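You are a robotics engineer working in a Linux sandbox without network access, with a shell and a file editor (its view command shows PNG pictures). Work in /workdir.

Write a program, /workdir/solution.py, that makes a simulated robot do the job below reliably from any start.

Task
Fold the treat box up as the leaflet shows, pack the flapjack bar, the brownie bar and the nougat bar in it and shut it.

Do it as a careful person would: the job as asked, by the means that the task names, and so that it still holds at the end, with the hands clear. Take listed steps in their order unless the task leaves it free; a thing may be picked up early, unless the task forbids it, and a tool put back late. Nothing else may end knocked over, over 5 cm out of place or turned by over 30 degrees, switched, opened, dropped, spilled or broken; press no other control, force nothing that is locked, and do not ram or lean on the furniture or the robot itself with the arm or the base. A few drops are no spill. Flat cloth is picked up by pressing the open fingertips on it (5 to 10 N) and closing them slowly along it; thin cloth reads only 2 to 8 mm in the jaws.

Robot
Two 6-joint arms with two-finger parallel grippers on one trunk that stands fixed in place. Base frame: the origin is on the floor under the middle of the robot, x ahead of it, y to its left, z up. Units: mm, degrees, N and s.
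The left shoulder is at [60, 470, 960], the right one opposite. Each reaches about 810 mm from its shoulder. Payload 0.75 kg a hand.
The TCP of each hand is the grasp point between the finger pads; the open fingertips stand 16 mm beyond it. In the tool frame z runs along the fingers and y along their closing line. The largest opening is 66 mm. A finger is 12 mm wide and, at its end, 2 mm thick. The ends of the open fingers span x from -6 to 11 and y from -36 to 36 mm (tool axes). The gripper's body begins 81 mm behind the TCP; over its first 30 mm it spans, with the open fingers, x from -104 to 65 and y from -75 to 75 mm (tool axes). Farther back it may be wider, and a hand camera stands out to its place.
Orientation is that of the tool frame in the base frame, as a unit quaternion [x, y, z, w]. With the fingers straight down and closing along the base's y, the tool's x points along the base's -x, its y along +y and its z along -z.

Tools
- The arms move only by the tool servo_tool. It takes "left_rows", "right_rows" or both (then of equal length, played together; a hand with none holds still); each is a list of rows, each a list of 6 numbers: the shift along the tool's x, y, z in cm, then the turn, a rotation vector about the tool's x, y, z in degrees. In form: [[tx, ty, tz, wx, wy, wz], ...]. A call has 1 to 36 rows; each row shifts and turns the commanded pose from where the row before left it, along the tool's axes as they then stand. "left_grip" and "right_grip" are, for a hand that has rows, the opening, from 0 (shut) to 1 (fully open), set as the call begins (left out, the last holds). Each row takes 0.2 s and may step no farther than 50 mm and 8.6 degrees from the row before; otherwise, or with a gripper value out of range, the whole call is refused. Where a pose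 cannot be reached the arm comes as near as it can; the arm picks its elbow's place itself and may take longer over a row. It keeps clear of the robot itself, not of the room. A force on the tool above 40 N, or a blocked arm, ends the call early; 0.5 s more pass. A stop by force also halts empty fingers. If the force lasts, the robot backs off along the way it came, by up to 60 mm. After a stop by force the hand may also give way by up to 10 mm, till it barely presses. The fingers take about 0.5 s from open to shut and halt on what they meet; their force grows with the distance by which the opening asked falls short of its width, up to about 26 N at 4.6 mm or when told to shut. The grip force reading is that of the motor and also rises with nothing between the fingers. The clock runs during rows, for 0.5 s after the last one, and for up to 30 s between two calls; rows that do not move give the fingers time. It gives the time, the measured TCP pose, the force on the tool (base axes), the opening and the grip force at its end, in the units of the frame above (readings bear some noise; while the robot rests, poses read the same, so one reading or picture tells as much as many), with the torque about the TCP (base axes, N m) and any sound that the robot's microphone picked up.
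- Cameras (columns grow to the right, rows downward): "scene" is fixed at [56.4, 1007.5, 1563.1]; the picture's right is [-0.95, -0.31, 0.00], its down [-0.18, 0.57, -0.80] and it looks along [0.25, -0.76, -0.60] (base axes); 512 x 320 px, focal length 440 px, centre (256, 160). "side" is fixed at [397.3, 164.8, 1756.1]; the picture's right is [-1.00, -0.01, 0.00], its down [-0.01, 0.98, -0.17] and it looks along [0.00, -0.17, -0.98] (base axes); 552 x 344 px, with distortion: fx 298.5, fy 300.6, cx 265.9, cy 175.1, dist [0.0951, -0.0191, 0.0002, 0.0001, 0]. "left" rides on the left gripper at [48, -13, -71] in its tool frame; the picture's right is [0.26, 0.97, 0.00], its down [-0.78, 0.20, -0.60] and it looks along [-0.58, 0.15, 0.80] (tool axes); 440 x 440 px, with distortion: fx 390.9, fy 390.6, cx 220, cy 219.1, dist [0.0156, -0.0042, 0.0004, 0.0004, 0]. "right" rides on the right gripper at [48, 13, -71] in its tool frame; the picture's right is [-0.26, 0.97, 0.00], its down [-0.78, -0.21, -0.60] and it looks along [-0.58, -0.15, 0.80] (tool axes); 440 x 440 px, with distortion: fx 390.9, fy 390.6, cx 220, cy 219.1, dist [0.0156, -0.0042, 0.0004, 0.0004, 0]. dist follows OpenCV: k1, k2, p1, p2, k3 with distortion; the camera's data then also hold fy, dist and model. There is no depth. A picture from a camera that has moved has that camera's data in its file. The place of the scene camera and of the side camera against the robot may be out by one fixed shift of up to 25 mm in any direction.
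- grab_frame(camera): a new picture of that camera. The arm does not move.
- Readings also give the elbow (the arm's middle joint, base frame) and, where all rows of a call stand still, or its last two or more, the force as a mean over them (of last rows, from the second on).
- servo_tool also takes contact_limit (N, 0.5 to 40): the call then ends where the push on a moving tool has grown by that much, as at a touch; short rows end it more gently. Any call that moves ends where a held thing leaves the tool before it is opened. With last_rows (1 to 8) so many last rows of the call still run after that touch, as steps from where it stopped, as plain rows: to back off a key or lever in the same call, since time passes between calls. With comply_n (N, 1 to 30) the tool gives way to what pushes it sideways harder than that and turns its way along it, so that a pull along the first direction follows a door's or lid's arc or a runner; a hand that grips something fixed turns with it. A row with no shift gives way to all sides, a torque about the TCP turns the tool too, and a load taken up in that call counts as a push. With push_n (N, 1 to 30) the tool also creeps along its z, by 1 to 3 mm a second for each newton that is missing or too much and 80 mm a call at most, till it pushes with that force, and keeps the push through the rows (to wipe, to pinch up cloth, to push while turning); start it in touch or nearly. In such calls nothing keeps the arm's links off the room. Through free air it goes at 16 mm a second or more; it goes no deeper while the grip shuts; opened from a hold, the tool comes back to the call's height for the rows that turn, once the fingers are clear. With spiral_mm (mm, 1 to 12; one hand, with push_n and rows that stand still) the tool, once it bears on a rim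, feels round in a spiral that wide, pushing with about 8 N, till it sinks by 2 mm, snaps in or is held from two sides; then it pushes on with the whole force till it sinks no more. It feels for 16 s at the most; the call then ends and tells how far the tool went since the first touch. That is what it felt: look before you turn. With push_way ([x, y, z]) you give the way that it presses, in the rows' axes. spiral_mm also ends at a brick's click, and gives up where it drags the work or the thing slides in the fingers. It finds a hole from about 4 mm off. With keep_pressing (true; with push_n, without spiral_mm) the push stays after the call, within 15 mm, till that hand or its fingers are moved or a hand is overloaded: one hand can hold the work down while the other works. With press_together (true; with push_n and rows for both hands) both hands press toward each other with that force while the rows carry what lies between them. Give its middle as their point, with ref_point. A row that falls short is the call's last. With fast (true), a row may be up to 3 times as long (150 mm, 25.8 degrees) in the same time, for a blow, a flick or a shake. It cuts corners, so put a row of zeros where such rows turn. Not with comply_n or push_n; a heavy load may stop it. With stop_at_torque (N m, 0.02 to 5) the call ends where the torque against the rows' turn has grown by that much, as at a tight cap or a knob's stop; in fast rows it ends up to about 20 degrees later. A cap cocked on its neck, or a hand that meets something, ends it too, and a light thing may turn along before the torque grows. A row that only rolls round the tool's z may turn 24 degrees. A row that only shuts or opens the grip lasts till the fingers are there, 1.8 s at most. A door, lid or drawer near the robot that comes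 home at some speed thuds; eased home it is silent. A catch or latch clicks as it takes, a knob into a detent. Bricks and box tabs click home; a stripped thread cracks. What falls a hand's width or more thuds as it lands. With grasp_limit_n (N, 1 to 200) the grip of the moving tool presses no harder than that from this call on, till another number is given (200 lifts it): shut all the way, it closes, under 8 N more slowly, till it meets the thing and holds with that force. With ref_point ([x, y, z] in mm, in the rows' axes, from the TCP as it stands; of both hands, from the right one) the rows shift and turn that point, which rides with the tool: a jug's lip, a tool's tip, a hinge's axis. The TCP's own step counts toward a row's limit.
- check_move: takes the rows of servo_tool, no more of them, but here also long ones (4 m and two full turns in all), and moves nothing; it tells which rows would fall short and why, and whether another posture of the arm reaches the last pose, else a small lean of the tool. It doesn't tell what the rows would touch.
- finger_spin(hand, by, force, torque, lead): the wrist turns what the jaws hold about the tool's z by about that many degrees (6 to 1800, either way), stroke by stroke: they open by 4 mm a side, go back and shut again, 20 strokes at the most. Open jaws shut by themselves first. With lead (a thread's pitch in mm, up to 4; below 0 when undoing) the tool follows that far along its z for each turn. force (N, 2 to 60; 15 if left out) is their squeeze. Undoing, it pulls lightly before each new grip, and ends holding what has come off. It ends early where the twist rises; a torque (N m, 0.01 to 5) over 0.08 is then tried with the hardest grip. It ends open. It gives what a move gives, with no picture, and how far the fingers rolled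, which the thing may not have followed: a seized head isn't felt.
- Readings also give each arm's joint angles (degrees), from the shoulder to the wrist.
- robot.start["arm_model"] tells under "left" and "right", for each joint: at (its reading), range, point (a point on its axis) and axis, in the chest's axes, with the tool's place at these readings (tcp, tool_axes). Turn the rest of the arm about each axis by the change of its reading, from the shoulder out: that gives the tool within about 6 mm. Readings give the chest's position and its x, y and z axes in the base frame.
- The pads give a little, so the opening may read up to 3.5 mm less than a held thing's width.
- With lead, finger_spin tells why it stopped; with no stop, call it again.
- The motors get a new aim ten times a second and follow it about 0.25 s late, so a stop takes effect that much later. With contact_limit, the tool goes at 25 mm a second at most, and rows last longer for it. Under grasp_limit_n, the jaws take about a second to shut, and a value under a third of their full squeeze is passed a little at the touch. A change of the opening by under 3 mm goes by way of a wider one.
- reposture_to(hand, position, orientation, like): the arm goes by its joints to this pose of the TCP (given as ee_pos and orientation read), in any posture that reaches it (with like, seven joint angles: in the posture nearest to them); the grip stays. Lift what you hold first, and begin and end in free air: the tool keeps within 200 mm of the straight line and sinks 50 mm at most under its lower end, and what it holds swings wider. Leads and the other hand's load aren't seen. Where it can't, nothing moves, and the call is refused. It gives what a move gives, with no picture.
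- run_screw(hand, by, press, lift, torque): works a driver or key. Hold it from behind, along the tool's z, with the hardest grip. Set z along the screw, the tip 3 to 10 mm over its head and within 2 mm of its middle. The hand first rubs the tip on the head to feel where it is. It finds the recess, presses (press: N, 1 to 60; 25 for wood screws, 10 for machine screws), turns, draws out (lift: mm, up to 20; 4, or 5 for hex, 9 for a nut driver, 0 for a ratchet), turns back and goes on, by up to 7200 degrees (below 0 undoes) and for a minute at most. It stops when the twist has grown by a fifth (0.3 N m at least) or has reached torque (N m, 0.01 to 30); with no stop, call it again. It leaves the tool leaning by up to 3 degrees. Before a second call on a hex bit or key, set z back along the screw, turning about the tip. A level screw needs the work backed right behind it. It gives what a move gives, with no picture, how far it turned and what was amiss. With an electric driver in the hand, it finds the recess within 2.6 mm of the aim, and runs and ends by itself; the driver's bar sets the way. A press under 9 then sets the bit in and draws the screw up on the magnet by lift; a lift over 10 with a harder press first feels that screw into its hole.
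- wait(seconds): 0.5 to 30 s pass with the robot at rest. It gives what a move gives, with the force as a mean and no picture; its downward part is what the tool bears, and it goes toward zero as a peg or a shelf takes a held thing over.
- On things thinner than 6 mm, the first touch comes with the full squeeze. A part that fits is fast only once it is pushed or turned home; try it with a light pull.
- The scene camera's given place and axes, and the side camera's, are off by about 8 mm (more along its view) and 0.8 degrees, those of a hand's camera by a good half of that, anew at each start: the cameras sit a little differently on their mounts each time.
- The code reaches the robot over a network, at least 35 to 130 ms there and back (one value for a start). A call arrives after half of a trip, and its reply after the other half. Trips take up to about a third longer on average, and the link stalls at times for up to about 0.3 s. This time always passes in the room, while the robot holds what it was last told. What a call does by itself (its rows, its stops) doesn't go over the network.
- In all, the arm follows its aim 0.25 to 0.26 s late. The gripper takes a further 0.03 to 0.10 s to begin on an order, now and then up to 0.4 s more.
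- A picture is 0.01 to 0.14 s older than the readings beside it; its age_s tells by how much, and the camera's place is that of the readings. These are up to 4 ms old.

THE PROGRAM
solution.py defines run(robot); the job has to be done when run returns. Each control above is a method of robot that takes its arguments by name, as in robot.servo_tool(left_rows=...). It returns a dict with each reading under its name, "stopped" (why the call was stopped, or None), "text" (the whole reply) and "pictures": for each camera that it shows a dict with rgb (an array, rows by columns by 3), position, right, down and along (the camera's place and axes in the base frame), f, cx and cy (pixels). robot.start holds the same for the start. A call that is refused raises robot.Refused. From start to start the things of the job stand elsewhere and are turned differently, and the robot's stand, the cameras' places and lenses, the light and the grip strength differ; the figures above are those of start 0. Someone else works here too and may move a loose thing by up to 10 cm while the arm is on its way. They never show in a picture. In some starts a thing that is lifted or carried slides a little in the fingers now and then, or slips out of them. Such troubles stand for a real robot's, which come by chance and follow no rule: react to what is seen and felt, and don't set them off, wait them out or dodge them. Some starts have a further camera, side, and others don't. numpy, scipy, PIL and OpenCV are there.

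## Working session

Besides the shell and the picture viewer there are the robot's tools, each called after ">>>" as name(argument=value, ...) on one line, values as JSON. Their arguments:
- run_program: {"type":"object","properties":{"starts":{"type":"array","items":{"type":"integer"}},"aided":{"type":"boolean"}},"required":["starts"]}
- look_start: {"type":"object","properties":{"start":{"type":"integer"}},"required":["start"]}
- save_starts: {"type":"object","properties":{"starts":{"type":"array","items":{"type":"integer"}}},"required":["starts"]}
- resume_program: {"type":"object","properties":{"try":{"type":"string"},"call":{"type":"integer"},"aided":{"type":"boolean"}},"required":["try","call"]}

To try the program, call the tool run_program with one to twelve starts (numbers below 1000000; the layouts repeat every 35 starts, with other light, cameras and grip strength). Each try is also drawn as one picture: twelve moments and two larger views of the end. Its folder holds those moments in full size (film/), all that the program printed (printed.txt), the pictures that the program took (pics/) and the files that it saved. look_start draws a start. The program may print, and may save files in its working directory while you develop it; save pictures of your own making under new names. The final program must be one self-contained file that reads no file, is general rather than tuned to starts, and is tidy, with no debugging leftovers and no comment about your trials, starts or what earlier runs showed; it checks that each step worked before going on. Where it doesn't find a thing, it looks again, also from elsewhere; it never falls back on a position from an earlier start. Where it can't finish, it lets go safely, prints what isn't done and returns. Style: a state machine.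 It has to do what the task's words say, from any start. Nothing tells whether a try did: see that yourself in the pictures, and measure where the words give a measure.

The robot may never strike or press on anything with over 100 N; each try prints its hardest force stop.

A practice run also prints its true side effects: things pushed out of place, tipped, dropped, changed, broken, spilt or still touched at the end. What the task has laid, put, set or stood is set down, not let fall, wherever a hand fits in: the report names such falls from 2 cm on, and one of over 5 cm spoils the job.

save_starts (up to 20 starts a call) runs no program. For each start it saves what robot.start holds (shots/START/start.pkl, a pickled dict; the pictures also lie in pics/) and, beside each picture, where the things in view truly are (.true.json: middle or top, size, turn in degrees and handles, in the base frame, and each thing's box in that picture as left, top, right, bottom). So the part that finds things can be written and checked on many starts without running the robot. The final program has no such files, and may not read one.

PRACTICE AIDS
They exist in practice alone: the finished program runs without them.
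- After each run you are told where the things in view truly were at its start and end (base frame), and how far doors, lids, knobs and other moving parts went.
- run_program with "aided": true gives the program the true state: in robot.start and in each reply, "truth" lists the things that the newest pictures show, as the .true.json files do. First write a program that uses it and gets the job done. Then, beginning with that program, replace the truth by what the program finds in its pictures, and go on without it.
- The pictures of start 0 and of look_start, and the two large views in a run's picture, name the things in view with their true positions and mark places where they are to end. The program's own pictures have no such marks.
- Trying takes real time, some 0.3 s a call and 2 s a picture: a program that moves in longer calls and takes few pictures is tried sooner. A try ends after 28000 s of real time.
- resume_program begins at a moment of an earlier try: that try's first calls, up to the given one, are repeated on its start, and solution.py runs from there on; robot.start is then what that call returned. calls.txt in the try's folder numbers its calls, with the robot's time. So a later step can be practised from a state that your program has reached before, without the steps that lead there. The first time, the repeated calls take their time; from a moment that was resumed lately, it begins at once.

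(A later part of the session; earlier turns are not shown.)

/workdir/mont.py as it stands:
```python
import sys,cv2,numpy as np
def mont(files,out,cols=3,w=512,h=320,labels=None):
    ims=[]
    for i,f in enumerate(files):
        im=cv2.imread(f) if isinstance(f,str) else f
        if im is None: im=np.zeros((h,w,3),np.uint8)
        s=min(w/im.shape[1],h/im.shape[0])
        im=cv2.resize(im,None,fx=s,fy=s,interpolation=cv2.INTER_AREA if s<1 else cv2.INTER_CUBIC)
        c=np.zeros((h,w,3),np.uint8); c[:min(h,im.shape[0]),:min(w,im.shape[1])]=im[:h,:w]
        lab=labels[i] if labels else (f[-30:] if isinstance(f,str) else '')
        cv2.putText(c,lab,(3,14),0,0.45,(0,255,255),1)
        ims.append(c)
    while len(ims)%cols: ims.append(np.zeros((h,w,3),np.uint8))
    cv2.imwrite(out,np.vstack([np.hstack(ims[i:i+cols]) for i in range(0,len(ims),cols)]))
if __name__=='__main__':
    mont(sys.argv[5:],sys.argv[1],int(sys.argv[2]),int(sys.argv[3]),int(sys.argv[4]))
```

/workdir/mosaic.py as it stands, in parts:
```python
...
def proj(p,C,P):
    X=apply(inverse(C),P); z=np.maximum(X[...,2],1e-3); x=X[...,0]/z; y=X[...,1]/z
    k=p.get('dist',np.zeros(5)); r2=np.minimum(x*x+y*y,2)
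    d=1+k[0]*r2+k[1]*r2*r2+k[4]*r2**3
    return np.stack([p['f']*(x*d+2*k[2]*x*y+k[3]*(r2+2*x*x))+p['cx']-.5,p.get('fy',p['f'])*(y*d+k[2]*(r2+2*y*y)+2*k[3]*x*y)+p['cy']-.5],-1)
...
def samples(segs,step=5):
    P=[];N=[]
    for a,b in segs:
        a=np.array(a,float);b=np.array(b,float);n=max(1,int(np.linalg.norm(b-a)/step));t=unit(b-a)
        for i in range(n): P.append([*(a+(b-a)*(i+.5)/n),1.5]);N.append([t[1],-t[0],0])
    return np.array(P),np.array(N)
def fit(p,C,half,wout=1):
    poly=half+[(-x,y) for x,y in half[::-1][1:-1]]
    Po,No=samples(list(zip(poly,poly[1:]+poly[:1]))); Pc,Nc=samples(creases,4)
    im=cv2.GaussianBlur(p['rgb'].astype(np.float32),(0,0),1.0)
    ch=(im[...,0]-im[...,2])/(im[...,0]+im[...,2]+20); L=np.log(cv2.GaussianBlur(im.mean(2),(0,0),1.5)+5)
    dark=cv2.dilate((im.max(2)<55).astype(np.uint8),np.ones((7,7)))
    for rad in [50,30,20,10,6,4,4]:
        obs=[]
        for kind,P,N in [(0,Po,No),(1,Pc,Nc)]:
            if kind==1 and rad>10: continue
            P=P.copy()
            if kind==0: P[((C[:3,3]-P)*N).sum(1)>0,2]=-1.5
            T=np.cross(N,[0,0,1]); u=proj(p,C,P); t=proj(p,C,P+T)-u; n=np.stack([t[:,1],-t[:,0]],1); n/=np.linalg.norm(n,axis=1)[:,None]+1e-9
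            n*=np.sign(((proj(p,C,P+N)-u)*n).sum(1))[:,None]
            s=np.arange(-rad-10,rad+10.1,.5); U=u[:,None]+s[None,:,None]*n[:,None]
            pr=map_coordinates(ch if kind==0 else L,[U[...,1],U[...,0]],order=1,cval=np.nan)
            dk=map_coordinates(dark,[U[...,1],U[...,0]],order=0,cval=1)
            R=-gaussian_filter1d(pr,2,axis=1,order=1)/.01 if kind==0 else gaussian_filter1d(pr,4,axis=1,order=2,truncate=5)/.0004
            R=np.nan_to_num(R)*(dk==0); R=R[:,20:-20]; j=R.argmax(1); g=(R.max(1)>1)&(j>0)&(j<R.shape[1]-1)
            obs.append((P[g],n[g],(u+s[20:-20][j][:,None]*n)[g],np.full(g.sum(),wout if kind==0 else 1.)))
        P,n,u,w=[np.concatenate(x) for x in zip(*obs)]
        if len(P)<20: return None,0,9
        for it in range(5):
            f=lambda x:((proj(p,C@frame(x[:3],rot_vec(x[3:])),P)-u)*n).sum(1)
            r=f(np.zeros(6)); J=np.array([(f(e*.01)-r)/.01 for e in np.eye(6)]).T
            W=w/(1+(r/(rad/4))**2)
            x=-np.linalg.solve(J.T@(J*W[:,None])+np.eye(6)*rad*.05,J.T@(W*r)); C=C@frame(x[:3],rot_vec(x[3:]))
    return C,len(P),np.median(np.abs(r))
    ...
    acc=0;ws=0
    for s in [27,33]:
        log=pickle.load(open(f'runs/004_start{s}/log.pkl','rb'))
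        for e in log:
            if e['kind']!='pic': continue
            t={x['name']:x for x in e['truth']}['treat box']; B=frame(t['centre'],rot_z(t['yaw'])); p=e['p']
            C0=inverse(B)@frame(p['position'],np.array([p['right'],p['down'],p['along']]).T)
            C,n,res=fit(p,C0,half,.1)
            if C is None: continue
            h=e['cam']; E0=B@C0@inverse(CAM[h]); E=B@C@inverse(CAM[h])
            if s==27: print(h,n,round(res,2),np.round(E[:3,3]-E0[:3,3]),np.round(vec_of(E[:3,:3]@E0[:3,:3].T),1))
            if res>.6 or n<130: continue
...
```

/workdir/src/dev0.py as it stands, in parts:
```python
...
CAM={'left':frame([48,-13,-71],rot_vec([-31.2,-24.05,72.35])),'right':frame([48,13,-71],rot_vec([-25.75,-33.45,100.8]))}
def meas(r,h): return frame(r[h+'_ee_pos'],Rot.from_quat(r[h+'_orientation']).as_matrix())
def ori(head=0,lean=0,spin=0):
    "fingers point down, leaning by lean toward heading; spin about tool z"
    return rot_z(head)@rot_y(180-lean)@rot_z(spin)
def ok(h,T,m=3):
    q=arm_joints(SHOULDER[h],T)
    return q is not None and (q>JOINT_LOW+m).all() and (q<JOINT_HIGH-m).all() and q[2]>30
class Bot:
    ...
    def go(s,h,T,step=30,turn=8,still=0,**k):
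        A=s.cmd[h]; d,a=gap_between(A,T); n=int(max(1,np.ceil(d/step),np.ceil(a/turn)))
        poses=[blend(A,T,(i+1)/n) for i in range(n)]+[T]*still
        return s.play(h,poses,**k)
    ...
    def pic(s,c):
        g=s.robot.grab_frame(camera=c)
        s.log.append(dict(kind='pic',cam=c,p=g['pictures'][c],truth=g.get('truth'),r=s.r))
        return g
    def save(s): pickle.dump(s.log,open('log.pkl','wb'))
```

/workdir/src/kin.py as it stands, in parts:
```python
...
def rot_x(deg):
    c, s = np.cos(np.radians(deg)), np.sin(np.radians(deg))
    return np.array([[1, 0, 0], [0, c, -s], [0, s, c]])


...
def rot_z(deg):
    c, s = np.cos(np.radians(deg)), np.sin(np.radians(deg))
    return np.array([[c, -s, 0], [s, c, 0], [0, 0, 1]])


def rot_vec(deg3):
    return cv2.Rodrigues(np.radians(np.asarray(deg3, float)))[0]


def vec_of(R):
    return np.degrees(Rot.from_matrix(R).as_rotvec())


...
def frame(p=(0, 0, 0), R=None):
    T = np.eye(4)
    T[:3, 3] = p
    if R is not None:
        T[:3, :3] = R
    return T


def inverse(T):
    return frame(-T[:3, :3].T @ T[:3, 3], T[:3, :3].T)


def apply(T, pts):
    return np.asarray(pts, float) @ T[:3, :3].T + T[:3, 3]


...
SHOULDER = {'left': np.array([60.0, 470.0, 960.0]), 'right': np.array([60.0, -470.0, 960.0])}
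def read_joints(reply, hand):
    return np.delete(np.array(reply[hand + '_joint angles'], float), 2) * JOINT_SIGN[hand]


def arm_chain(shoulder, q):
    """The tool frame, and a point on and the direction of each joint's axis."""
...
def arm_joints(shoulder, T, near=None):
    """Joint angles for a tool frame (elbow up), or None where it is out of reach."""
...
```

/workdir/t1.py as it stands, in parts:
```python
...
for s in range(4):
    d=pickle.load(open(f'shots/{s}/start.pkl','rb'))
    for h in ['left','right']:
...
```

View /workdir/tmp/a.png

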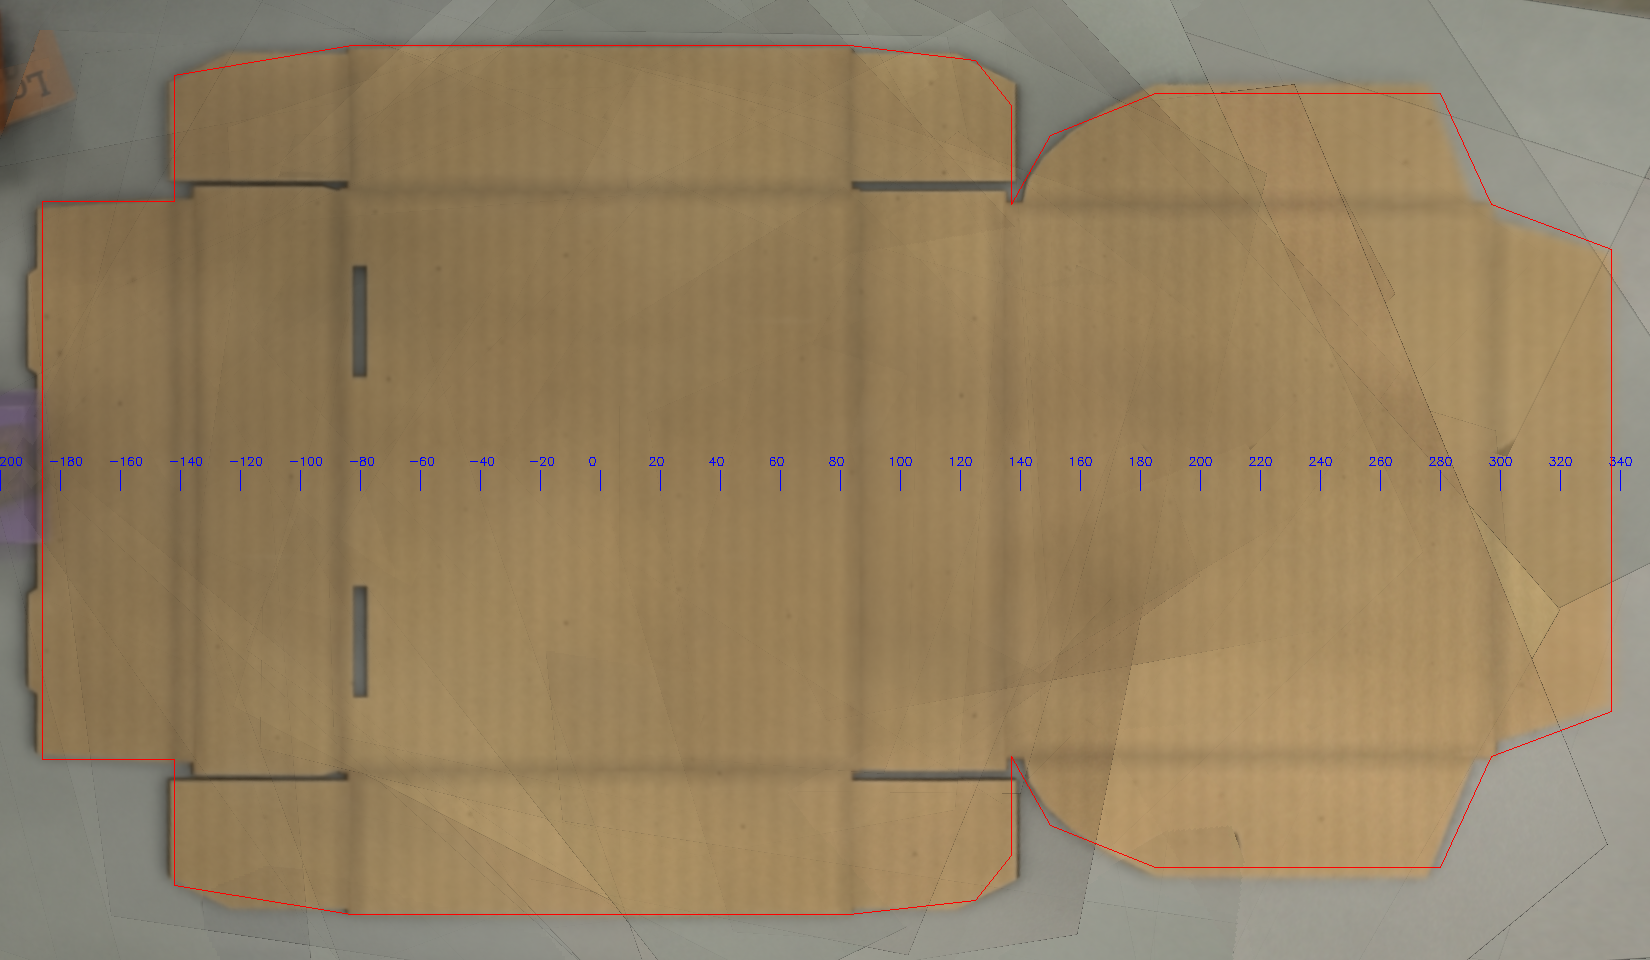

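```bash
cd /workdir && python3 - <<'E'
import re
s=open('mosaic.py').read()
s=re.sub(r'half=\[\(0,-186.*\n','half=[(0,-187.5),(35.3,-187.5),(37,-190.5),(69,-190.5),(70.7,-187.5),(90.7,-187.5),(93.3,-143),(132.7,-143.2),(142.7,-123.2),(142.7,-84),(144.7,-84),(144.7,84),(142.7,84),(142.7,118.3),(132.7,138.3),(99.7,138.3),(92,141),(98.5,142.5),(110,149.5),(122,166),(132,186),(132,275),(92,291),(88,298),(77,337.5),(0,337.5)]\n',s)
s=s.replace("Po,No=samples(list(zip(poly,poly[1:]+poly[:1])))","slots=[[(x0,-82.3),(x0,-77.7),(x0+37,-77.7),(x0+37,-82.3)] for x0 in(-71.4,34.4)]; Po,No=samples([z for q in [poly]+slots for z in zip(q,q[1:]+q[:1])])")
s=s.replace("obs.append((P[g],n[g],(u+s[20:-20][j][:,None]*n)[g]","jj=np.clip(j,1,R.shape[1]-2); I=np.arange(len(j)); a,b,c=R[I,jj-1],R[I,jj],R[I,jj+1]; sub=.25*(a-c)/np.minimum(a-2*b+c,-1e-9)\n            obs.append((P[g],n[g],(u+(s[20:-20][j]+sub)[:,None]*n)[g]")
s=s.replace("fit(p,C0,half,.1)","fit(p,C0,half,.5)").replace("for s in [27,33]:","out=[]\n    for s in [4,27,33]:").replace("if s==27: print(h,n","out.append((s,h,n,res,E0,E,read_joints(e['r'],h),e['r'][h+'_ft_force'],last))\n            if 0: print(h,n").replace("if e['kind']!='pic': continue","if e['kind']!='pic':\n                last=e['path']; continue")
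s+="""
    pickle.dump(out,open('tmp/fits.pkl','wb')); print(np.round([o[3] for o in out[:48]],2))
"""
open('mosaic.py','w').write(s)
E
python3 mosaic.py; cat > t2.py <<'E'
import sys; sys.path.insert(0,'src')
from dev0 import *
from scipy.optimize import least_squares
np.set_printoptions(suppress=True,linewidth=200)
out=pickle.load(open('tmp/fits.pkl','rb'))
for s in [4,27,33]:
  for h in SHOULDER:
    D=[o for o in out if o[0]==s and o[1]==h and o[2]>190 and o[3]<.45]
    Q=[arm_joints(SHOULDER[h],o[4],o[6]) for o in D]
    Qc=[arm_joints(SHOULDER[h],o[8][-1],o[6]) for o in D]
    def res(x,use):
        x=x*use; r=[]
        for o,q,qc in zip(D,Q,Qc):
            T=arm_chain(SHOULDER[h],q+x[12:18]+x[21:27]*np.clip((qc-q)/.3,-1,1))[0]
            T=frame(T[:3,3]+x[:3],rot_vec(x[3:6])@T[:3,:3])
            T=frame([400,50,740])@frame(R=rot_vec(x[18:21]))@frame([-400,-50,-740])@T
            T=T@frame(x[6:9],rot_vec(x[9:12]))
            r.append(np.r_[o[5][:3,3]-T[:3,3],3*vec_of(o[5][:3,:3]@T[:3,:3].T)])
        return np.array(r)
    for name,idx in [('const',range(6)),('const+cam',range(12)),('joints+cam',list(range(3))+list(range(6,21))),('all',range(21)),('all+bl',range(27))]:
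        use=np.zeros(27);use[list(idx)]=1
        f=least_squares(lambda x:np.r_[res(x,use).ravel(),x*.05],np.zeros(27),loss='soft_l1')
        print(s,h,len(D),name.ljust(10),np.round(res(f.x,use).std(0)/[1,1,1,3,3,3],2),np.round(f.x[list(idx)],1))
E
python3 t2.py
```

```text
[0.32 0.31 0.41 0.35 1.17 0.33 0.17 0.27 0.31 0.43 0.39 0.23 0.24 0.44
 0.23 0.21 0.33 0.65 0.85 0.3  0.3  0.33 0.31 0.43 0.18 0.24 0.28 0.24
 0.21 0.16 0.3  0.18 0.18 0.17 0.3  0.24 0.35 0.33 0.16 0.15 0.41 0.21
 0.2  0.19 0.39 0.2  0.19 0.24]
4 left 12 const      [4.1  6.57 2.06 0.49 0.54 0.61] [-1.3 -4.1 -4.8 -2.6  0.8  4. ]
4 left 12 const+cam  [1.69 0.94 1.44 0.26 0.41 0.61] [-2.5 -4.1 -3.3 -2.5  0.7  2.9 -7.4  1.6  0.7 -0.1 -0.5 -1.1]
4 left 12 joints+cam [0.37 0.25 0.36 0.08 0.1  0.08] [-2.3  2.8 -4.4 -6.7  2.8  3.6  0.3 -0.6 -1.1  0.3 -0.4 -0.1 -2.2 -1.  -1.1  0.1  0.2  0.7]
4 left 12 all        [0.36 0.24 0.34 0.09 0.09 0.09] [-2.4  2.9 -5.3 -0.1 -0.   0.2 -6.7  2.8  3.5  0.3 -0.6 -1.   0.2 -0.5 -0.1 -2.2 -1.  -1.   0.2  0.3  0.7]
4 left 12 all+bl     [0.3  0.2  0.32 0.09 0.1  0.08] [-2.3  2.8 -4.3 -0.1 -0.1  0.2 -6.7  2.8  3.8  0.3 -0.5 -1.   0.3 -0.4 -0.  -2.2 -1.1 -1.   0.1  0.3  0.7  0.  -0.  -0.  -0.  -0.  -0.1]
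4 right 20 const      [1.41 2.68 1.7  0.27 0.35 0.44] [ 0.8  5.1 -8.1 -0.7 -2.5  1.5]
4 right 20 const+cam  [1.18 1.68 1.45 0.27 0.16 0.38] [-0.8  2.6 -3.1 -1.  -2.7  2.7 -1.6 -2.3  5.4  0.1 -0.2  1.3]
4 right 20 joints+cam [0.66 0.45 0.42 0.14 0.09 0.14] [-0.8 -1.   0.5 -1.6 -1.1  7.7  0.4 -0.2  0.1  1.1  0.3 -0.2 -2.7 -0.8  0.1  0.1  0.1 -0.2]
4 right 20 all        [0.63 0.45 0.44 0.14 0.09 0.13] [-1.  -1.2  0.4 -0.1 -0.1 -0.1 -1.7 -1.1  7.8  0.4 -0.3  0.   1.1  0.3 -0.2 -2.6 -0.9  0.   0.1  0.2 -0.2]
4 right 20 all+bl     [0.59 0.43 0.44 0.14 0.1  0.13] [-1.  -1.3  0.7 -0.1 -0.1 -0.1 -1.7 -1.   7.8  0.4 -0.3  0.1  1.1  0.3 -0.3 -1.3 -0.9  0.1  0.1  0.1 -0.2  0.   0.   0.1 -1.3  0.   0.1]
27 left 18 const      [2.92 2.41 2.06 0.65 0.74 0.95] [-3.6 -1.5  3.8 -3.8  0.9  4.9]
27 left 18 const+cam  [2.74 1.84 2.13 0.5  0.5  0.98] [-3.  -2.8 -1.8 -4.3  0.9  4.8  1.8  0.1 -5.7 -0.5  0.5 -0.1]
27 left 18 joints+cam [0.52 0.45 0.33 0.11 0.13 0.06] [-5.6  7.  -5.9  2.7  1.9 -2.2  0.   0.3 -1.   0.7 -0.9  0.2 -3.6 -2.3 -1.   0.3  0.4  0.8]
27 left 18 all        [0.49 0.44 0.34 0.12 0.13 0.07] [-5.4  6.8 -5.5  0.1 -0.1  0.   2.8  1.9 -2.3  0.   0.3 -1.   0.7 -0.8  0.2 -3.7 -2.2 -1.   0.2  0.5  0.8]
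27 left 18 all+bl     [0.46 0.42 0.33 0.12 0.13 0.07] [-5.2  6.5 -4.7  0.1 -0.2  0.   2.8  1.9 -2.3  0.   0.3 -1.   0.7 -0.8  0.3 -3.7 -2.3 -1.   0.2  0.4  0.8  0.  -0.  -0.   0.   0.  -0.1]
27 right 21 const      [1.94 1.29 1.7  0.32 0.34 0.3 ] [ 0.2 -4.5  2.4  0.7  2.1 -2.1]
27 right 21 const+cam  [1.   0.84 1.3  0.27 0.17 0.3 ] [ 2.2 -4.5  2.9  0.7  1.9 -1.   0.9  2.5  0.5  0.   0.1  1.1]
27 right 21 joints+cam [0.4  0.44 0.48 0.11 0.1  0.06] [ 0.7  0.8  2.5  1.7  1.9 -2.2 -0.2  0.   0.8 -0.8  0.2 -0.1  1.6  0.8  0.8  0.3 -0.   0.6]
27 right 21 all        [0.41 0.44 0.43 0.1  0.11 0.06] [ 0.5  0.5  1.3 -0.  -0.3  0.2  1.8  1.7 -2.3 -0.2  0.   0.9 -0.8  0.1 -0.1  1.7  0.9  0.9  0.2  0.1  0.6]
27 right 21 all+bl     [0.35 0.35 0.41 0.11 0.11 0.06] [ 0.8  1.   3.1 -0.  -0.3  0.3  1.6  1.7 -2.  -0.2  0.   0.9 -0.8  0.2 -0.   0.9  0.9  0.9  0.3  0.   0.6  0.   0.   0.   0.9 -0.   0. ]
33 left 16 const      [4.69 2.48 3.05 0.59 0.84 1.09] [ 0.7  2.8  2.2  4.2 -0.8 -1.9]
33 left 16 const+cam  [3.28 1.44 2.89 0.48 0.64 1.08] [ 2.   3.   3.7  4.3 -0.8 -4.   2.2  3.3  1.2  0.2 -0.  -2.2]
33 left 16 joints+cam [0.43 0.26 0.38 0.05 0.11 0.06] [ 3.7 -4.7 -4.9  1.4  2.8 -5.4 -0.4  0.2 -0.2 -0.7 -0.1 -0.1  3.7  2.5 -0.2  0.4  0.  -0.2]
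33 left 16 all        [0.39 0.3  0.35 0.05 0.11 0.06] [ 3.8 -4.9 -4.3 -0.1  0.3 -0.1  1.4  2.9 -5.2 -0.4  0.2 -0.2 -0.7 -0.1 -0.1  3.7  2.5 -0.2  0.4 -0.2 -0.2]
33 left 16 all+bl     [0.4  0.28 0.25 0.04 0.11 0.05] [ 3.6 -4.6 -4.9 -0.   0.2 -0.1  1.4  2.9 -5.2 -0.4  0.2 -0.2 -0.7 -0.1 -0.1  3.7  2.4 -0.2  0.5 -0.1 -0.1  0.  -0.  -0.   0.  -0.1  0. ]
33 right 21 const      [2.44 1.71 1.55 0.68 0.66 0.45] [-1.8  0.9  4.6  1.2 -1.3 -2. ]
33 right 21 const+cam  [1.08 0.97 1.59 0.29 0.21 0.41] [-2.7  4.3 -1.5  0.9 -1.9  1.1  4.4  0.6 -6.2 -0.2 -0.2  3.3]
33 right 21 joints+cam [0.29 0.29 0.33 0.09 0.06 0.06] [-2.3 -3.4 -0.9  3.9  1.9 -3.9 -0.2 -0.1  1.5  0.8 -0.2  0.2 -1.  -2.   1.5 -0.   0.2 -0.3]
33 right 21 all        [0.28 0.29 0.33 0.09 0.06 0.06] [-2.3 -3.4 -0.5 -0.2 -0.   0.1  3.9  1.9 -4.  -0.2 -0.1  1.5  0.8 -0.1  0.2 -0.9 -2.1  1.5  0.1  0.1 -0.3]
33 right 21 all+bl     [0.26 0.29 0.32 0.09 0.06 0.06] [-2.2 -3.2  0.2 -0.2 -0.   0.1  3.9  1.9 -4.  -0.2 -0.1  1.5  0.8 -0.1  0.2 -0.9 -2.1  1.5  0.1  0.1 -0.3 -0.  -0.  -0.   0.  -0.  -0. ]
```

```bash
cd /workdir && python3 -c "
import cv2
a=cv2.imread('tmp/a.png')
cv2.imwrite('tmp/b.png',a[560:])
"
```

```text
(no output)
```

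View /workdir/tmp/b.png

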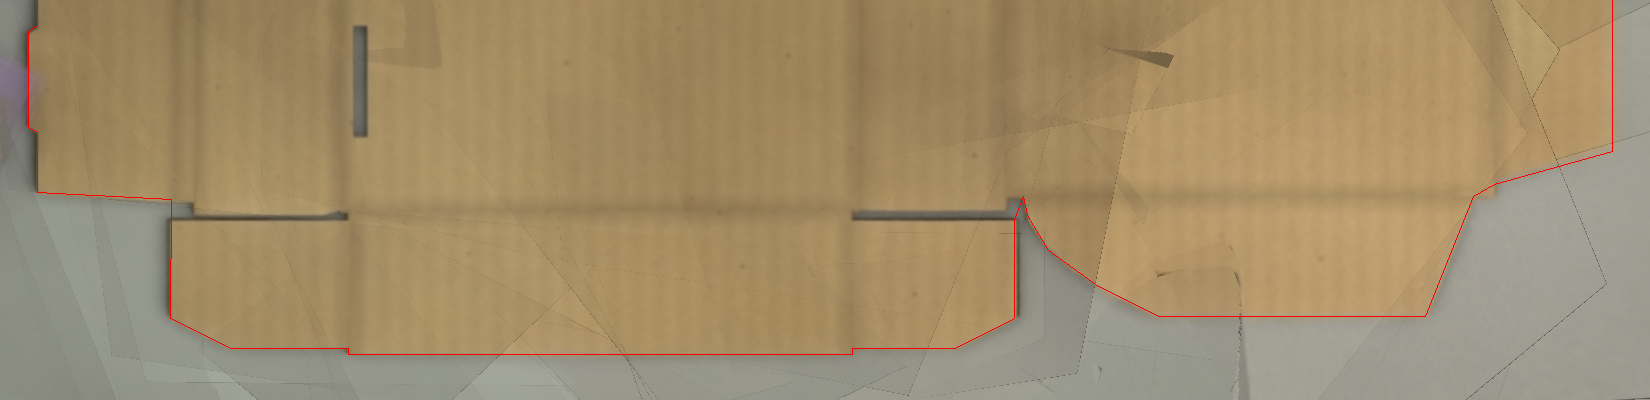

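```bash
cd /workdir && cat > solution.py <<'E'
import sys; sys.path.insert(0,'/workdir/src')
from dev0 import *
def run(robot):
    b=Bot(robot)
    b.go('left',frame([350,250,1050],ori(-20,0)))
    def look(pos,yaw):
        C=frame(pos,rot_z(yaw)@rot_x(180)); T=C@inverse(CAM['left']); print(ok('left',T),arm_joints(SHOULDER['left'],T)); b.go('left',T,still=1)
    b.go('right',frame([380,0,900],ori(70,45)))
    for spin in [0,90]:
        b.go('right',frame([400,110,870],ori(90,90,spin)),still=2)
        for y,z in [(85,1060),(0,1150)]:
            look([400,y,z],70)
            for g in [1,0]:
                b.go('right',b.cmd['right'],right_grip=g,still=4); b.pic('left')
    b.go('left',frame([350,350,1000],ori(-20,0)))
    b.go('right',frame([420,30,850],ori(70,30)))
    for g in [1,.75,.5,.25,0]:
        r=b.go('right',b.cmd['right'],right_grip=g,still=4); b.pic('right'); print(g,r['right_finger_gap'],r['right_grip_force'])
    b.save()
E
```

```text
(no output)
```

>>> run_program(starts=[27], aided=true)

```text
start 27: the program ran to its end; ended at 51 s after 36 calls; force stops 0; side effects: none; picture: runs/005_start27/film.png
truly, at the start (base frame, mm): treat box middle [447.0, 51.0, 741.0], turned 0.0 degrees; flapjack bar middle [320.0, -190.0, 750.0], turned -71.0 degrees; treat box inside top [447.0, 52.0, 743.0], turned 0.0 degrees; brownie bar middle [450.0, -221.0, 750.0], turned -124.0 degrees; nougat bar middle [565.0, -273.0, 749.0], turned -108.0 degrees; treat box left side middle [326.0, 51.0, 741.0], turned to 0.0 degrees (shut 90.0, open 0.0); treat box left front ear middle [325.0, -61.0, 741.0], turned to -0.0 degrees (shut 90.0, open 0.0); treat box front wall middle [446.0, -60.0, 741.0], turned to -0.0 degrees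 (shut 90.0, open 0.0); treat box wall top middle [446.0, -88.0, 741.0], turned to -0.0 degrees (shut 90.0, open 0.0); treat box left back ear middle [327.0, 161.0, 741.0], turned to 0.0 degrees (shut 90.0, open 0.0); treat box inner wall middle [446.0, -114.0, 741.0], turned to 0.0 degrees (shut 90.0, open 0.0); treat box back wall middle [447.0, 161.0, 741.0], turned to -0.0 degrees (shut 90.0, open 0.0); treat box right side middle [567.0, 50.0, 741.0], turned to 0.0 degrees (shut 90.0, open 0.0); treat box right front ear middle [566.0, -63.0, 741.0], turned to -0.0 degrees (shut 90.0, open 0.0); treat box left lid wing middle [337.0, 271.0, 741.0], turned to 0.0 degrees (shut 90.0, open 0.0); treat box right back ear middle [568.0, 160.0, 741.0], turned to 0.0 degrees (shut 90.0, open 0.0)
truly, at the end (base frame, mm): treat box middle [447.0, 51.0, 741.0], turned 0.0 degrees; flapjack bar middle [320.0, -190.0, 750.0], turned -71.0 degrees; treat box inside top [447.0, 52.0, 743.0], turned 0.0 degrees; brownie bar middle [450.0, -221.0, 750.0], turned -124.0 degrees; nougat bar middle [565.0, -273.0, 749.0], turned -108.0 degrees; treat box front wall middle [446.0, -60.0, 741.0], turned to -0.0 degrees (shut 90.0, open 0.0); treat box left side middle [326.0, 51.0, 741.0], turned to 0.0 degrees (shut 90.0, open 0.0); treat box wall top middle [446.0, -88.0, 741.0], turned to -0.0 degrees (shut 90.0, open 0.0); treat box left front ear middle [325.0, -61.0, 741.0], turned to -0.0 degrees (shut 90.0, open 0.0); treat box inner wall middle [446.0, -114.0, 741.0], turned to 0.0 degrees (shut 90.0, open 0.0); treat box back wall middle [447.0, 161.0, 741.0], turned to -0.0 degrees (shut 90.0, open 0.0); treat box right side middle [567.0, 50.0, 741.0], turned to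 0.0 degrees (shut 90.0, open 0.0); face plate middle [390.0, 570.0, 761.0], turned -90.0 degrees; treat box right front ear middle [566.0, -63.0, 741.0], turned to -0.0 degrees (shut 90.0, open 0.0); treat box left back ear middle [327.0, 161.0, 741.0], turned to 0.0 degrees (shut 90.0, open 0.0); thumb screw middle [465.0, 465.0, 763.0], turned 90.0 degrees
truly, parts that move: treat box left side turns from 90 (shut) to 0 (open) degrees: 0 at the start, 0 to 0 on the way, 0 at the end; treat box left front ear turns from 90 (shut) to 0 (open) degrees: -0 at the start, -0 to -0 on the way, -0 at the end; treat box front wall turns from 90 (shut) to 0 (open) degrees: -0 at the start, -0 to -0 on the way, -0 at the end; treat box wall top turns from 90 (shut) to 0 (open) degrees: -0 at the start, -0 to -0 on the way, -0 at the end; treat box left back ear turns from 90 (shut) to 0 (open) degrees: 0 at the start, 0 to 0 on the way, 0 at the end; treat box inner wall turns from 90 (shut) to 0 (open) degrees: 0 at the start, 0 to 0 on the way, 0 at the end; treat box back wall turns from 90 (shut) to 0 (open) degrees: -0 at the start, -0 to -0 on the way, -0 at the end; treat box right side turns from 90 (shut) to 0 (open) degrees: 0 at the start, 0 to 0 on the way, 0 at the end
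False None
False None
False None
False None
1 65.9 0.0
0.75 49.9 0.0
0.5 32.8 0.0
0.25 16.7 0.1
0 0.0 23.9
```

```bash
cd /workdir && python3 mont.py tmp/a.png 5 300 300 $(ls runs/005_start27/pics/*left.png | sed -n 2,9p) $(ls runs/005_start27/pics/*right.png | sed -n '4p;6p')
```

```text
(no output)
```

View /workdir/tmp/a.png

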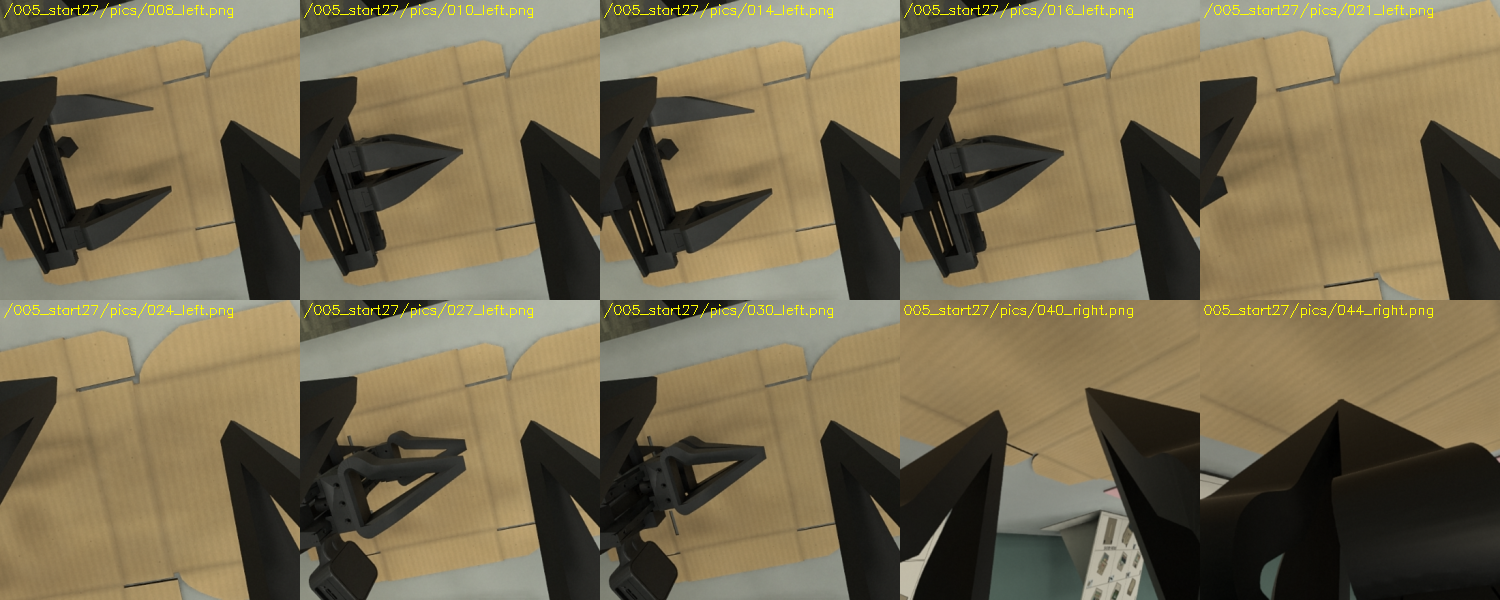

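```bash
cd /workdir && cat > t3.py <<'E'
from mosaic import *
log=pickle.load(open('runs/005_start27/log.pkl','rb'))
pics=[e for e in log if e['kind']=='pic']
X={'left':np.array([-5.6,7.,-5.9,2.7,1.9,-2.2,0.,0.3,-1.,0.7,-0.9,0.2,-3.6,-2.3,-1.,0.3,0.4,0.8]),'right':np.array([0.7,0.8,2.5,1.7,1.9,-2.2,-0.2,0.,0.8,-0.8,0.2,-0.1,1.6,0.8,0.8,0.3,-0.,0.6])}
outs=[]
for i,plane in [(0,'yz'),(1,'yz'),(7,'xz')]:
    e=pics[i]; p=e['p']; B=frame([447,51,741])
    C0=inverse(B)@frame(p['position'],np.array([p['right'],p['down'],p['along']]).T)
    C,n,res=fit(p,C0,half,.5); C=B@C
    h='right';x=X[h]; q=arm_joints(SHOULDER[h],meas(e['r'],h),read_joints(e['r'],h))
    T=frame([400,50,740])@frame(R=rot_vec(x[15:18]))@frame([-400,-50,-740])@frame(x[:3])@arm_chain(SHOULDER[h],q+x[9:15])[0]@frame(R=rot_z(x[8]))
    print(n,res,np.round(apply(inverse(T),C[:3,3])))
    S=3;A,Z=np.meshgrid(np.arange(-100*S,80*S)/S,np.arange(-140*S,30*S)/S,indexing='ij')
    G=np.stack([A*0,A,Z] if plane=='yz' else [A,A*0,Z],-1)
    u=proj(p,C,apply(T,G)).astype(np.float32); im=cv2.remap(p['rgb'],u[...,0],u[...,1],cv2.INTER_CUBIC)[...,::-1]
    im=(255*(im/255.)**.55).astype(np.uint8).copy()
    for z in range(-140,30,20): cv2.line(im,((z+140)*S,0),((z+140)*S,600),(255,120,0)); cv2.putText(im,str(z),((z+140)*S,12),0,.4,(0,0,255))
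    for a in range(-100,80,20): cv2.line(im,(0,(a+100)*S),(600,(a+100)*S),(255,120,0)); cv2.putText(im,str(a),(480,(a+100)*S),0,.4,(0,0,255))
    outs.append(im)
cv2.imwrite('tmp/a.png',np.hstack(outs))
E
python3 t3.py
```

```text
299 0.24580101578908178 [-208.   44.   29.]
327 0.2211973209938407 [-208.   44.   29.]
331 0.25716979473599616 [ 49. 211.  29.]
```

View /workdir/tmp/a.png

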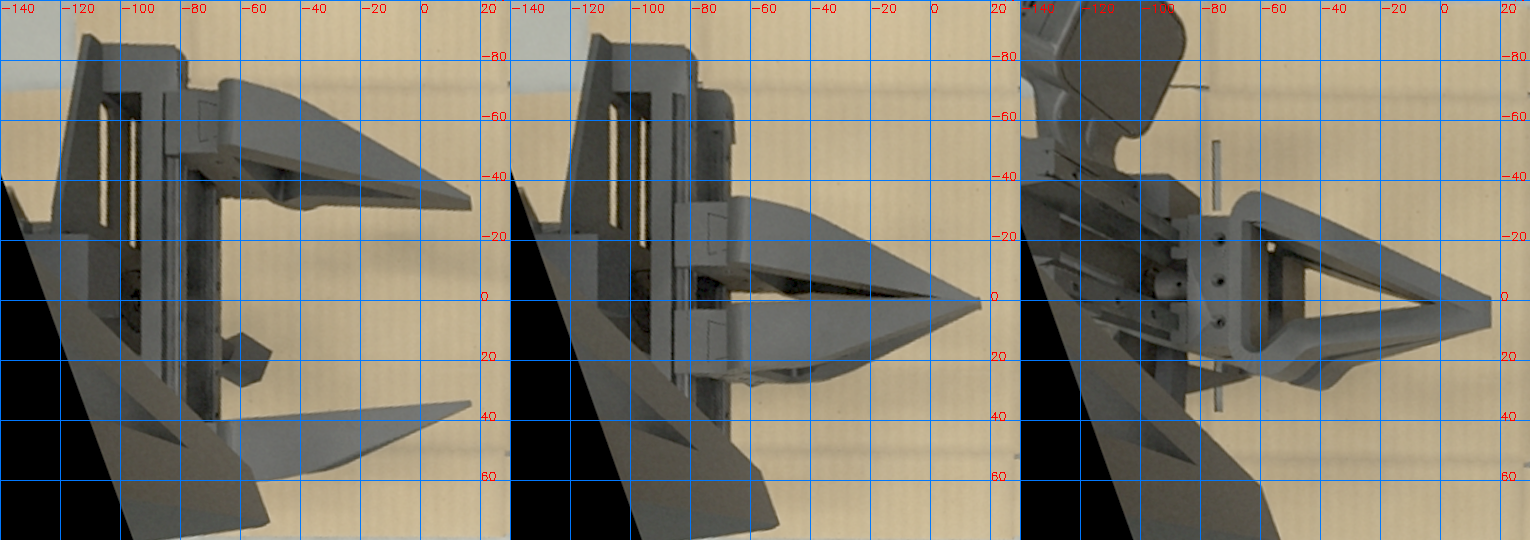

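```bash
cd /workdir && cat > t4.py <<'E'
import sys; sys.path.insert(0,'src')
from dev0 import *
np.set_printoptions(suppress=True,linewidth=200)
for s in [4,27,33]:
  log=pickle.load(open(f'runs/004_start{s}/log.pkl','rb'))
  for h in SHOULDER:
    E=[];V=[];Q=[];F=[]
    for e in log:
        if e['kind']=='move' and e['hand']==h and len(e['path'])>3:
            qj=read_joints(e['r'],h); q=arm_joints(SHOULDER[h],meas(e['r'],h),qj); qc=arm_joints(SHOULDER[h],e['cmd'],qj); qp=arm_joints(SHOULDER[h],e['path'][-4],qj)
            if qc is None or qp is None: continue
            T,P,A=arm_chain(SHOULDER[h],q)
            tau=(np.cross(A,T[:3,3]-P)/1000)@e['r'][h+'_ft_force']+A@e['r'][h+'_wrist_torque']
            E.append(qc-q);V.append(qc-qp);Q.append(q);F.append(tau)
    E=np.array(E);V=np.array(V);F=np.array(F)
    if s==27 and h=='left':
        for a,b,c,f in list(zip(E,V,Q,F))[:14]: print(np.round(a,2),np.round(b,1),np.round(c),np.round(f,2))
    print(s,h,' '.join('%5.2f/%5.2f(%.2f,%.2f)'%(np.median(E[V[:,j]>1,j]),np.median(E[V[:,j]<-1,j]),np.std(E[V[:,j]>1,j]),np.median(abs(F[abs(V[:,j])>1,j]))) for j in range(6)))
E
python3 t4.py
cat > t5.py <<'E'
from mosaic import *
from scipy.optimize import least_squares
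np.set_printoptions(suppress=True,linewidth=200)
def fingerpts(g):
    x0,x1,a,b,c,d,th,zt=g; P=[];N=[];T=[]
    for s in (1,-1):
        for t in np.linspace(.2,.8,8): P.append([x0+t*(x1-x0),s*33,zt]);T.append([1,0,0]);N.append([0,-s,1])
        for L in np.linspace(2,24,12):
            P.append([x0-a*L,s*(33+b*L),zt-L]);T.append([-a,s*b,-1]);N.append([-1,-s,0])
        for L in np.linspace(2,12,8):
            P.append([x1+c*L,s*(33+th+d*L),zt-L]);T.append([c,s*d,-1]);N.append([1,0,0])
    return np.array(P),np.array(T),np.array(N)
def edges(p,C,g,rad):
    P,T,N=fingerpts(g); L=np.log(cv2.GaussianBlur(p['rgb'].astype(np.float32).mean(2),(0,0),.7)+60)
    u=proj(p,C,P); t=proj(p,C,P+T)-u; n=np.stack([t[:,1],-t[:,0]],1); n/=np.linalg.norm(n,axis=1)[:,None]
    n*=np.sign(((proj(p,C,P+N)-u)*n).sum(1))[:,None]
    s=np.arange(-rad-5,rad+5.1,.25); U=u[:,None]+s[None,:,None]*n[:,None]
    pr=map_coordinates(L,[U[...,1],U[...,0]],order=1,cval=np.nan)
    R=np.nan_to_num(gaussian_filter1d(pr,4,axis=1,order=1))[:,20:-20]; j=R.argmax(1); ok=R.max(1)>.012
    return u+s[20:-20][j][:,None]*n,n,ok
pics=[]
for s in range(40):
    d=pickle.load(open(f'shots/{s}/start.pkl','rb'))
    for h in SHOULDER: pics.append((s,h,d['pictures'][h]))
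g=np.array([-1.5,9,.4,0.03,.3,.42,1.7,16.5]); X=np.zeros((len(pics),6)); sig=np.array([2.5]*3+[.3]*3)
cam=lambda h,x:frame(x[:3])@CAM[h]@frame(R=rot_vec(x[3:]))
for rad in [40,20,8,4,3,3,3]:
    H=0;bb=0;M=[]
    for i,(s,h,p) in enumerate(pics):
        u,n,ok=edges(p,cam(h,X[i]),g,rad)
        f=lambda x,g:((proj(p,cam(h,x),fingerpts(g)[0])-u)*n).sum(1)*ok
        X[i]=least_squares(lambda x:np.r_[f(x,g),x/sig*.5],X[i],loss='cauchy',f_scale=rad/4,max_nfev=8).x
        r=f(X[i],g); M.append(np.median(abs(r[ok])) if ok.sum()>45 else 9)
        if M[-1]>max(.3,rad/8): continue
        Jx=np.array([(f(X[i]+e*1e-3,g)-r)/1e-3 for e in np.eye(6)]).T; Jg=np.array([(f(X[i],g+e*1e-4)-r)/1e-4 for e in np.eye(8)]).T
        S=np.linalg.inv(Jx@np.diag(sig**2)@Jx.T+np.diag(.25+r*r)); H=H+Jg.T@S@Jg; bb=bb+Jg.T@S@(r-Jx@X[i])
    if rad<=8: g=g-np.linalg.solve(H+np.diag([1,1,100,100,100,100,1,1]),bb)
    M=np.array(M); good=M<.3
    print(rad,np.round(g,3),np.median(M),good.sum(),np.round(X[good].mean(0),2) if good.any() else '',np.round(X[good].std(0),2) if good.any() else '')
for i,(s,h,p) in enumerate(pics):
    if s in(4,27,33): print(s,h,np.round(X[i],2),round(M[i],2))
E
python3 t5.py 2>&1 | grep -v Warn
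```

```text
4 left  0.21/-0.19(0.36,0.30)  0.52/-0.44(0.37,0.57) -0.11/-0.71(0.35,2.73)  0.32/ 0.35(0.53,0.10)  0.37/ 0.20(0.43,1.56)  0.34/-0.27(0.61,0.05)
4 right  0.05/-0.25(0.06,0.26) -0.05/-1.28(0.27,0.42)  0.47/-0.08(0.52,2.75)  0.96/ 0.80(0.38,0.10) -0.22/-0.34(0.34,1.89) -0.11/-0.53(0.23,0.06)
[ 0.18  0.93 -1.4   0.37  0.63 -0.32] [  1.4   1.5  -1.9   1.1  -1.2 -14.4] [ -43.   44.   45.   -2.   80. -152.] [-0.52  0.93  2.93 -0.1   2.59  0.07]
[-0.32  0.9  -0.93  0.25  0.43  0.2 ] [-2.2  3.4 -4.2  1.3  3.1 13. ] [-53.  59.  33.  -5.  94. -56.] [-0.09  0.67  1.74 -0.02  1.82 -0.08]
[ 0.18 -1.33  0.65  0.47 -0.02 -0.47] [  1.8  -1.4   3.4   4.   -3.9 -15.1] [ -44.   43.   67.    7.   63. -116.] [ 0.22 -0.68 -3.42  0.19 -2.49  0.01]
[-0.16 -0.93  0.64  0.07  0.21  0.36] [-1.5 -2.1  2.2 -0.9  2.8 12.9] [-48.  30.  82.  -2.  70. -54.] [ 0.47 -0.06 -2.97  0.08 -2.3  -0.11]
[ 0.16  0.69 -1.05  0.53  0.57  0.08] [ 1.3  0.5 -1.3  0.6  1.6 16.1] [-37.  30.  78.  -3.  79.  70.] [-0.17  0.77  2.83 -0.03  1.83 -0.12]
[ 0.15  0.35 -0.53  0.58 -0.07  0.28] [ 1.   2.6 -2.2  1.3 -1.  16.4] [-33.  42.  68.   2.  78. 136.] [-0.2   1.37  3.57 -0.26  2.42 -0.11]
[-0.51 -1.    0.19  0.23  0.47 -0.61] [ -1.3  -1.9   0.8  -2.4   0.1 -15.2] [-37.  38.  67.  -7.  83.  77.] [ 0.27 -0.54 -3.27  0.05 -2.6   0.13]
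[-0.31  0.97 -1.18  0.54  0.66 -0.31] [-4.7  4.1 -6.9 11.2  4.5 -5.2] [-44.  41.  59.   9.  89.  68.] [ 0.34  1.85  3.77 -0.2   2.46  0.07]
[-0.4  -0.66  0.17  0.53 -0.31 -1.24] [ -2.   -3.9   7.5  -7.4 -10.4  -8.2] [-35.  16. 112. -56.  37. -27.] [ 1.52  0.74 -1.99 -0.03 -1.45  0.16]
[-0.17  0.62 -0.77 -0.08  0.31  0.3 ] [-4.6  2.9 -6.3  8.3  7.5  6.2] [-54.  26.  77.   1.  78. -19.] [ 0.04  1.54  3.42 -0.12  1.92 -0.08]
[ 0.49  0.71 -0.91 -0.07  0.14  0.11] [  0.3   2.5  -1.8   4.6  -0.4 -18.1] [ -45.   33.   86.   16.   42. -154.] [0.86 0.07 2.4  0.05 1.66 0.05]
[ 0.28 -0.72 -0.8   0.51  0.32 -0.63] [ 2.2 -0.7 -0.4 -4.9  3.6 -8.8] [ -41.   34.   85.    6.   50. -171.] [0.08 2.4  1.83 0.1  0.42 0.12]
[-0.39 -0.   -0.51  0.72  0.69  0.05] [-1.7 -0.5  0.4  3.2  2.1 12.9] [-38.  28.  90. -10.  77.  12.] [ 0.21  0.44 -1.22 -0.13 -1.16 -0.1 ]
[-0.03 -0.52  0.52  0.32 -0.37 -0.21] [ -5.6  -2.2   6.5   6.  -14.1  -2.2] [-49.  23. 102.   0.  50.  10.] [-0.17  0.27 -2.45 -0.07 -1.6  -0.01]
27 left  0.15/-0.32(0.48,0.20)  0.67/-0.66(0.33,0.54)  0.43/-0.93(0.33,2.70)  0.37/ 0.43(0.27,0.10)  0.49/-0.07(0.35,1.82)  0.18/-0.36(0.63,0.08)
27 right  0.24/-0.35(0.11,0.31) -0.30/-1.40(0.42,1.19)  0.62/ 0.10(0.40,2.69)  1.12/ 0.74(0.28,0.15) -0.71/-0.39(0.38,2.15)  0.06/-0.68(0.28,0.09)
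33 left  0.27/-0.14(0.23,0.37)  0.54/-0.61(0.36,0.58)  0.55/-0.66(0.23,2.49)  0.11/ 0.01(0.35,0.11)  0.09/-0.18(0.31,1.64)  0.40/-0.39(0.39,0.10)
33 right  0.19/-0.16(0.11,0.22)  0.06/-1.34(0.26,0.41)  0.53/-0.11(0.49,2.77)  0.24/ 0.01(0.18,0.09) -0.23/-0.11(0.35,2.10)  0.17/-0.35(0.25,0.09)
40 [-1.5   9.    0.4   0.03  0.3   0.42  1.7  16.5 ] 2.610252904710058 0  
20 [-1.5   9.    0.4   0.03  0.3   0.42  1.7  16.5 ] 2.0311321325751726 0  
8 [-1.886  8.086  0.422  0.128  0.362 -0.214  5.869 17.035] 1.2730645903630533 0  
4 [-1.593  8.024  0.318  0.085  0.393 -0.276  6.112 17.121] 9.0 1 [-0.4  -9.24 -4.5   0.16  4.84  1.2 ] [0. 0. 0. 0. 0. 0.]
3 [-2.267  6.583  0.342  0.097  0.433 -0.26   6.029 16.187] 0.3535173371025525 22 [-0.47 -0.75 -0.29  1.01  0.4   0.05] [3.3  2.85 3.5  1.31 0.76 0.41]
3 [-1.697  6.518  0.334  0.089  0.432 -0.268  6.457 16.241] 0.5741065785507361 17 [ 0.19 -1.59 -0.74  0.13  0.68 -0.08] [3.27 2.41 4.09 0.42 0.7  0.27]
3 [-1.432  7.08   0.343  0.091  0.402 -0.216  6.008 15.558] 0.16582114289953384 63 [ 0.17  0.27  0.72 -0.26  0.14 -0.05] [3.41 2.73 4.7  0.39 0.47 0.29]
4 left [-5.48  2.69  5.25 -1.01 -0.06 -0.63] 0.14
4 right [-17.61  -9.78 -10.81  11.59   2.38  -8.29] 9.0
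27 left [ 3.21  2.45 -2.6  -0.02 -0.14 -0.08] 0.12
27 right [ 1.72  0.99 -1.56 -0.13  0.28  0.07] 0.21
33 left [ 1.59  2.74 -4.96 -0.16  0.2   0.06] 0.09
33 right [ 3.86  1.34 -4.04 -0.03  0.23  0.09] 0.13
```

```bash
cd /workdir && cat >> t5.py <<'E'
ims=[]
for i,(s,h,p) in enumerate(pics):
    if s in(33,):
        im=cv2.resize((255*(p['rgb'][...,::-1]/255.)**.5).astype(np.uint8),None,fx=1.6,fy=1.6,interpolation=cv2.INTER_CUBIC)
        for u in proj(p,cam(h,X[i]),fingerpts(g)[0]): cv2.circle(im,tuple(int(x) for x in (u+.5)*1.6),1,(0,0,255),-1)
        ims.append(im)
cv2.imwrite('tmp/a.png',np.hstack(ims))
E
sed -i 's/^g=np.array(\[-1.5,9,.4,0.03,.3,.42,1.7,16.5\])/g=np.array([-1.4,7.1,.343,0.09,.4,-.2,6,16])/; s/for rad in \[40,20,8,4,3,3,3\]/for rad in [40,25,15,8,4,3,3,3,3]/' t5.py; python3 t5.py 2>&1 | tail -8
```

```text
3 [-1.284  8.359  0.353  0.096  0.212  0.406  2.534 15.192] 0.05763598767060618 70 [ 0.05  0.31 -0.05  0.01  0.09 -0.04] [3.66 2.78 4.68 0.19 0.27 0.27]
3 [-1.293  8.364  0.352  0.096  0.212  0.409  2.49  15.194] 0.0926433893212883 70 [ 0.01  0.32 -0.   -0.01  0.08 -0.04] [3.69 2.81 4.68 0.18 0.23 0.26]
4 left [-5.65  3.02  3.85 -0.52 -0.16 -0.45] 0.15
4 right [-1.37 -0.88  7.08 -0.1  -0.12 -0.71] 9.0
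27 left [ 3.28  1.81 -3.68  0.12  0.23 -0.06] 0.08
27 right [ 1.92  0.88 -2.65  0.08  0.3  -0.06] 0.08
33 left [ 1.69  2.49 -6.09  0.04  0.36  0.16] 0.08
33 right [ 4.24  1.35 -4.93  0.01  0.22  0.01] 0.09
```

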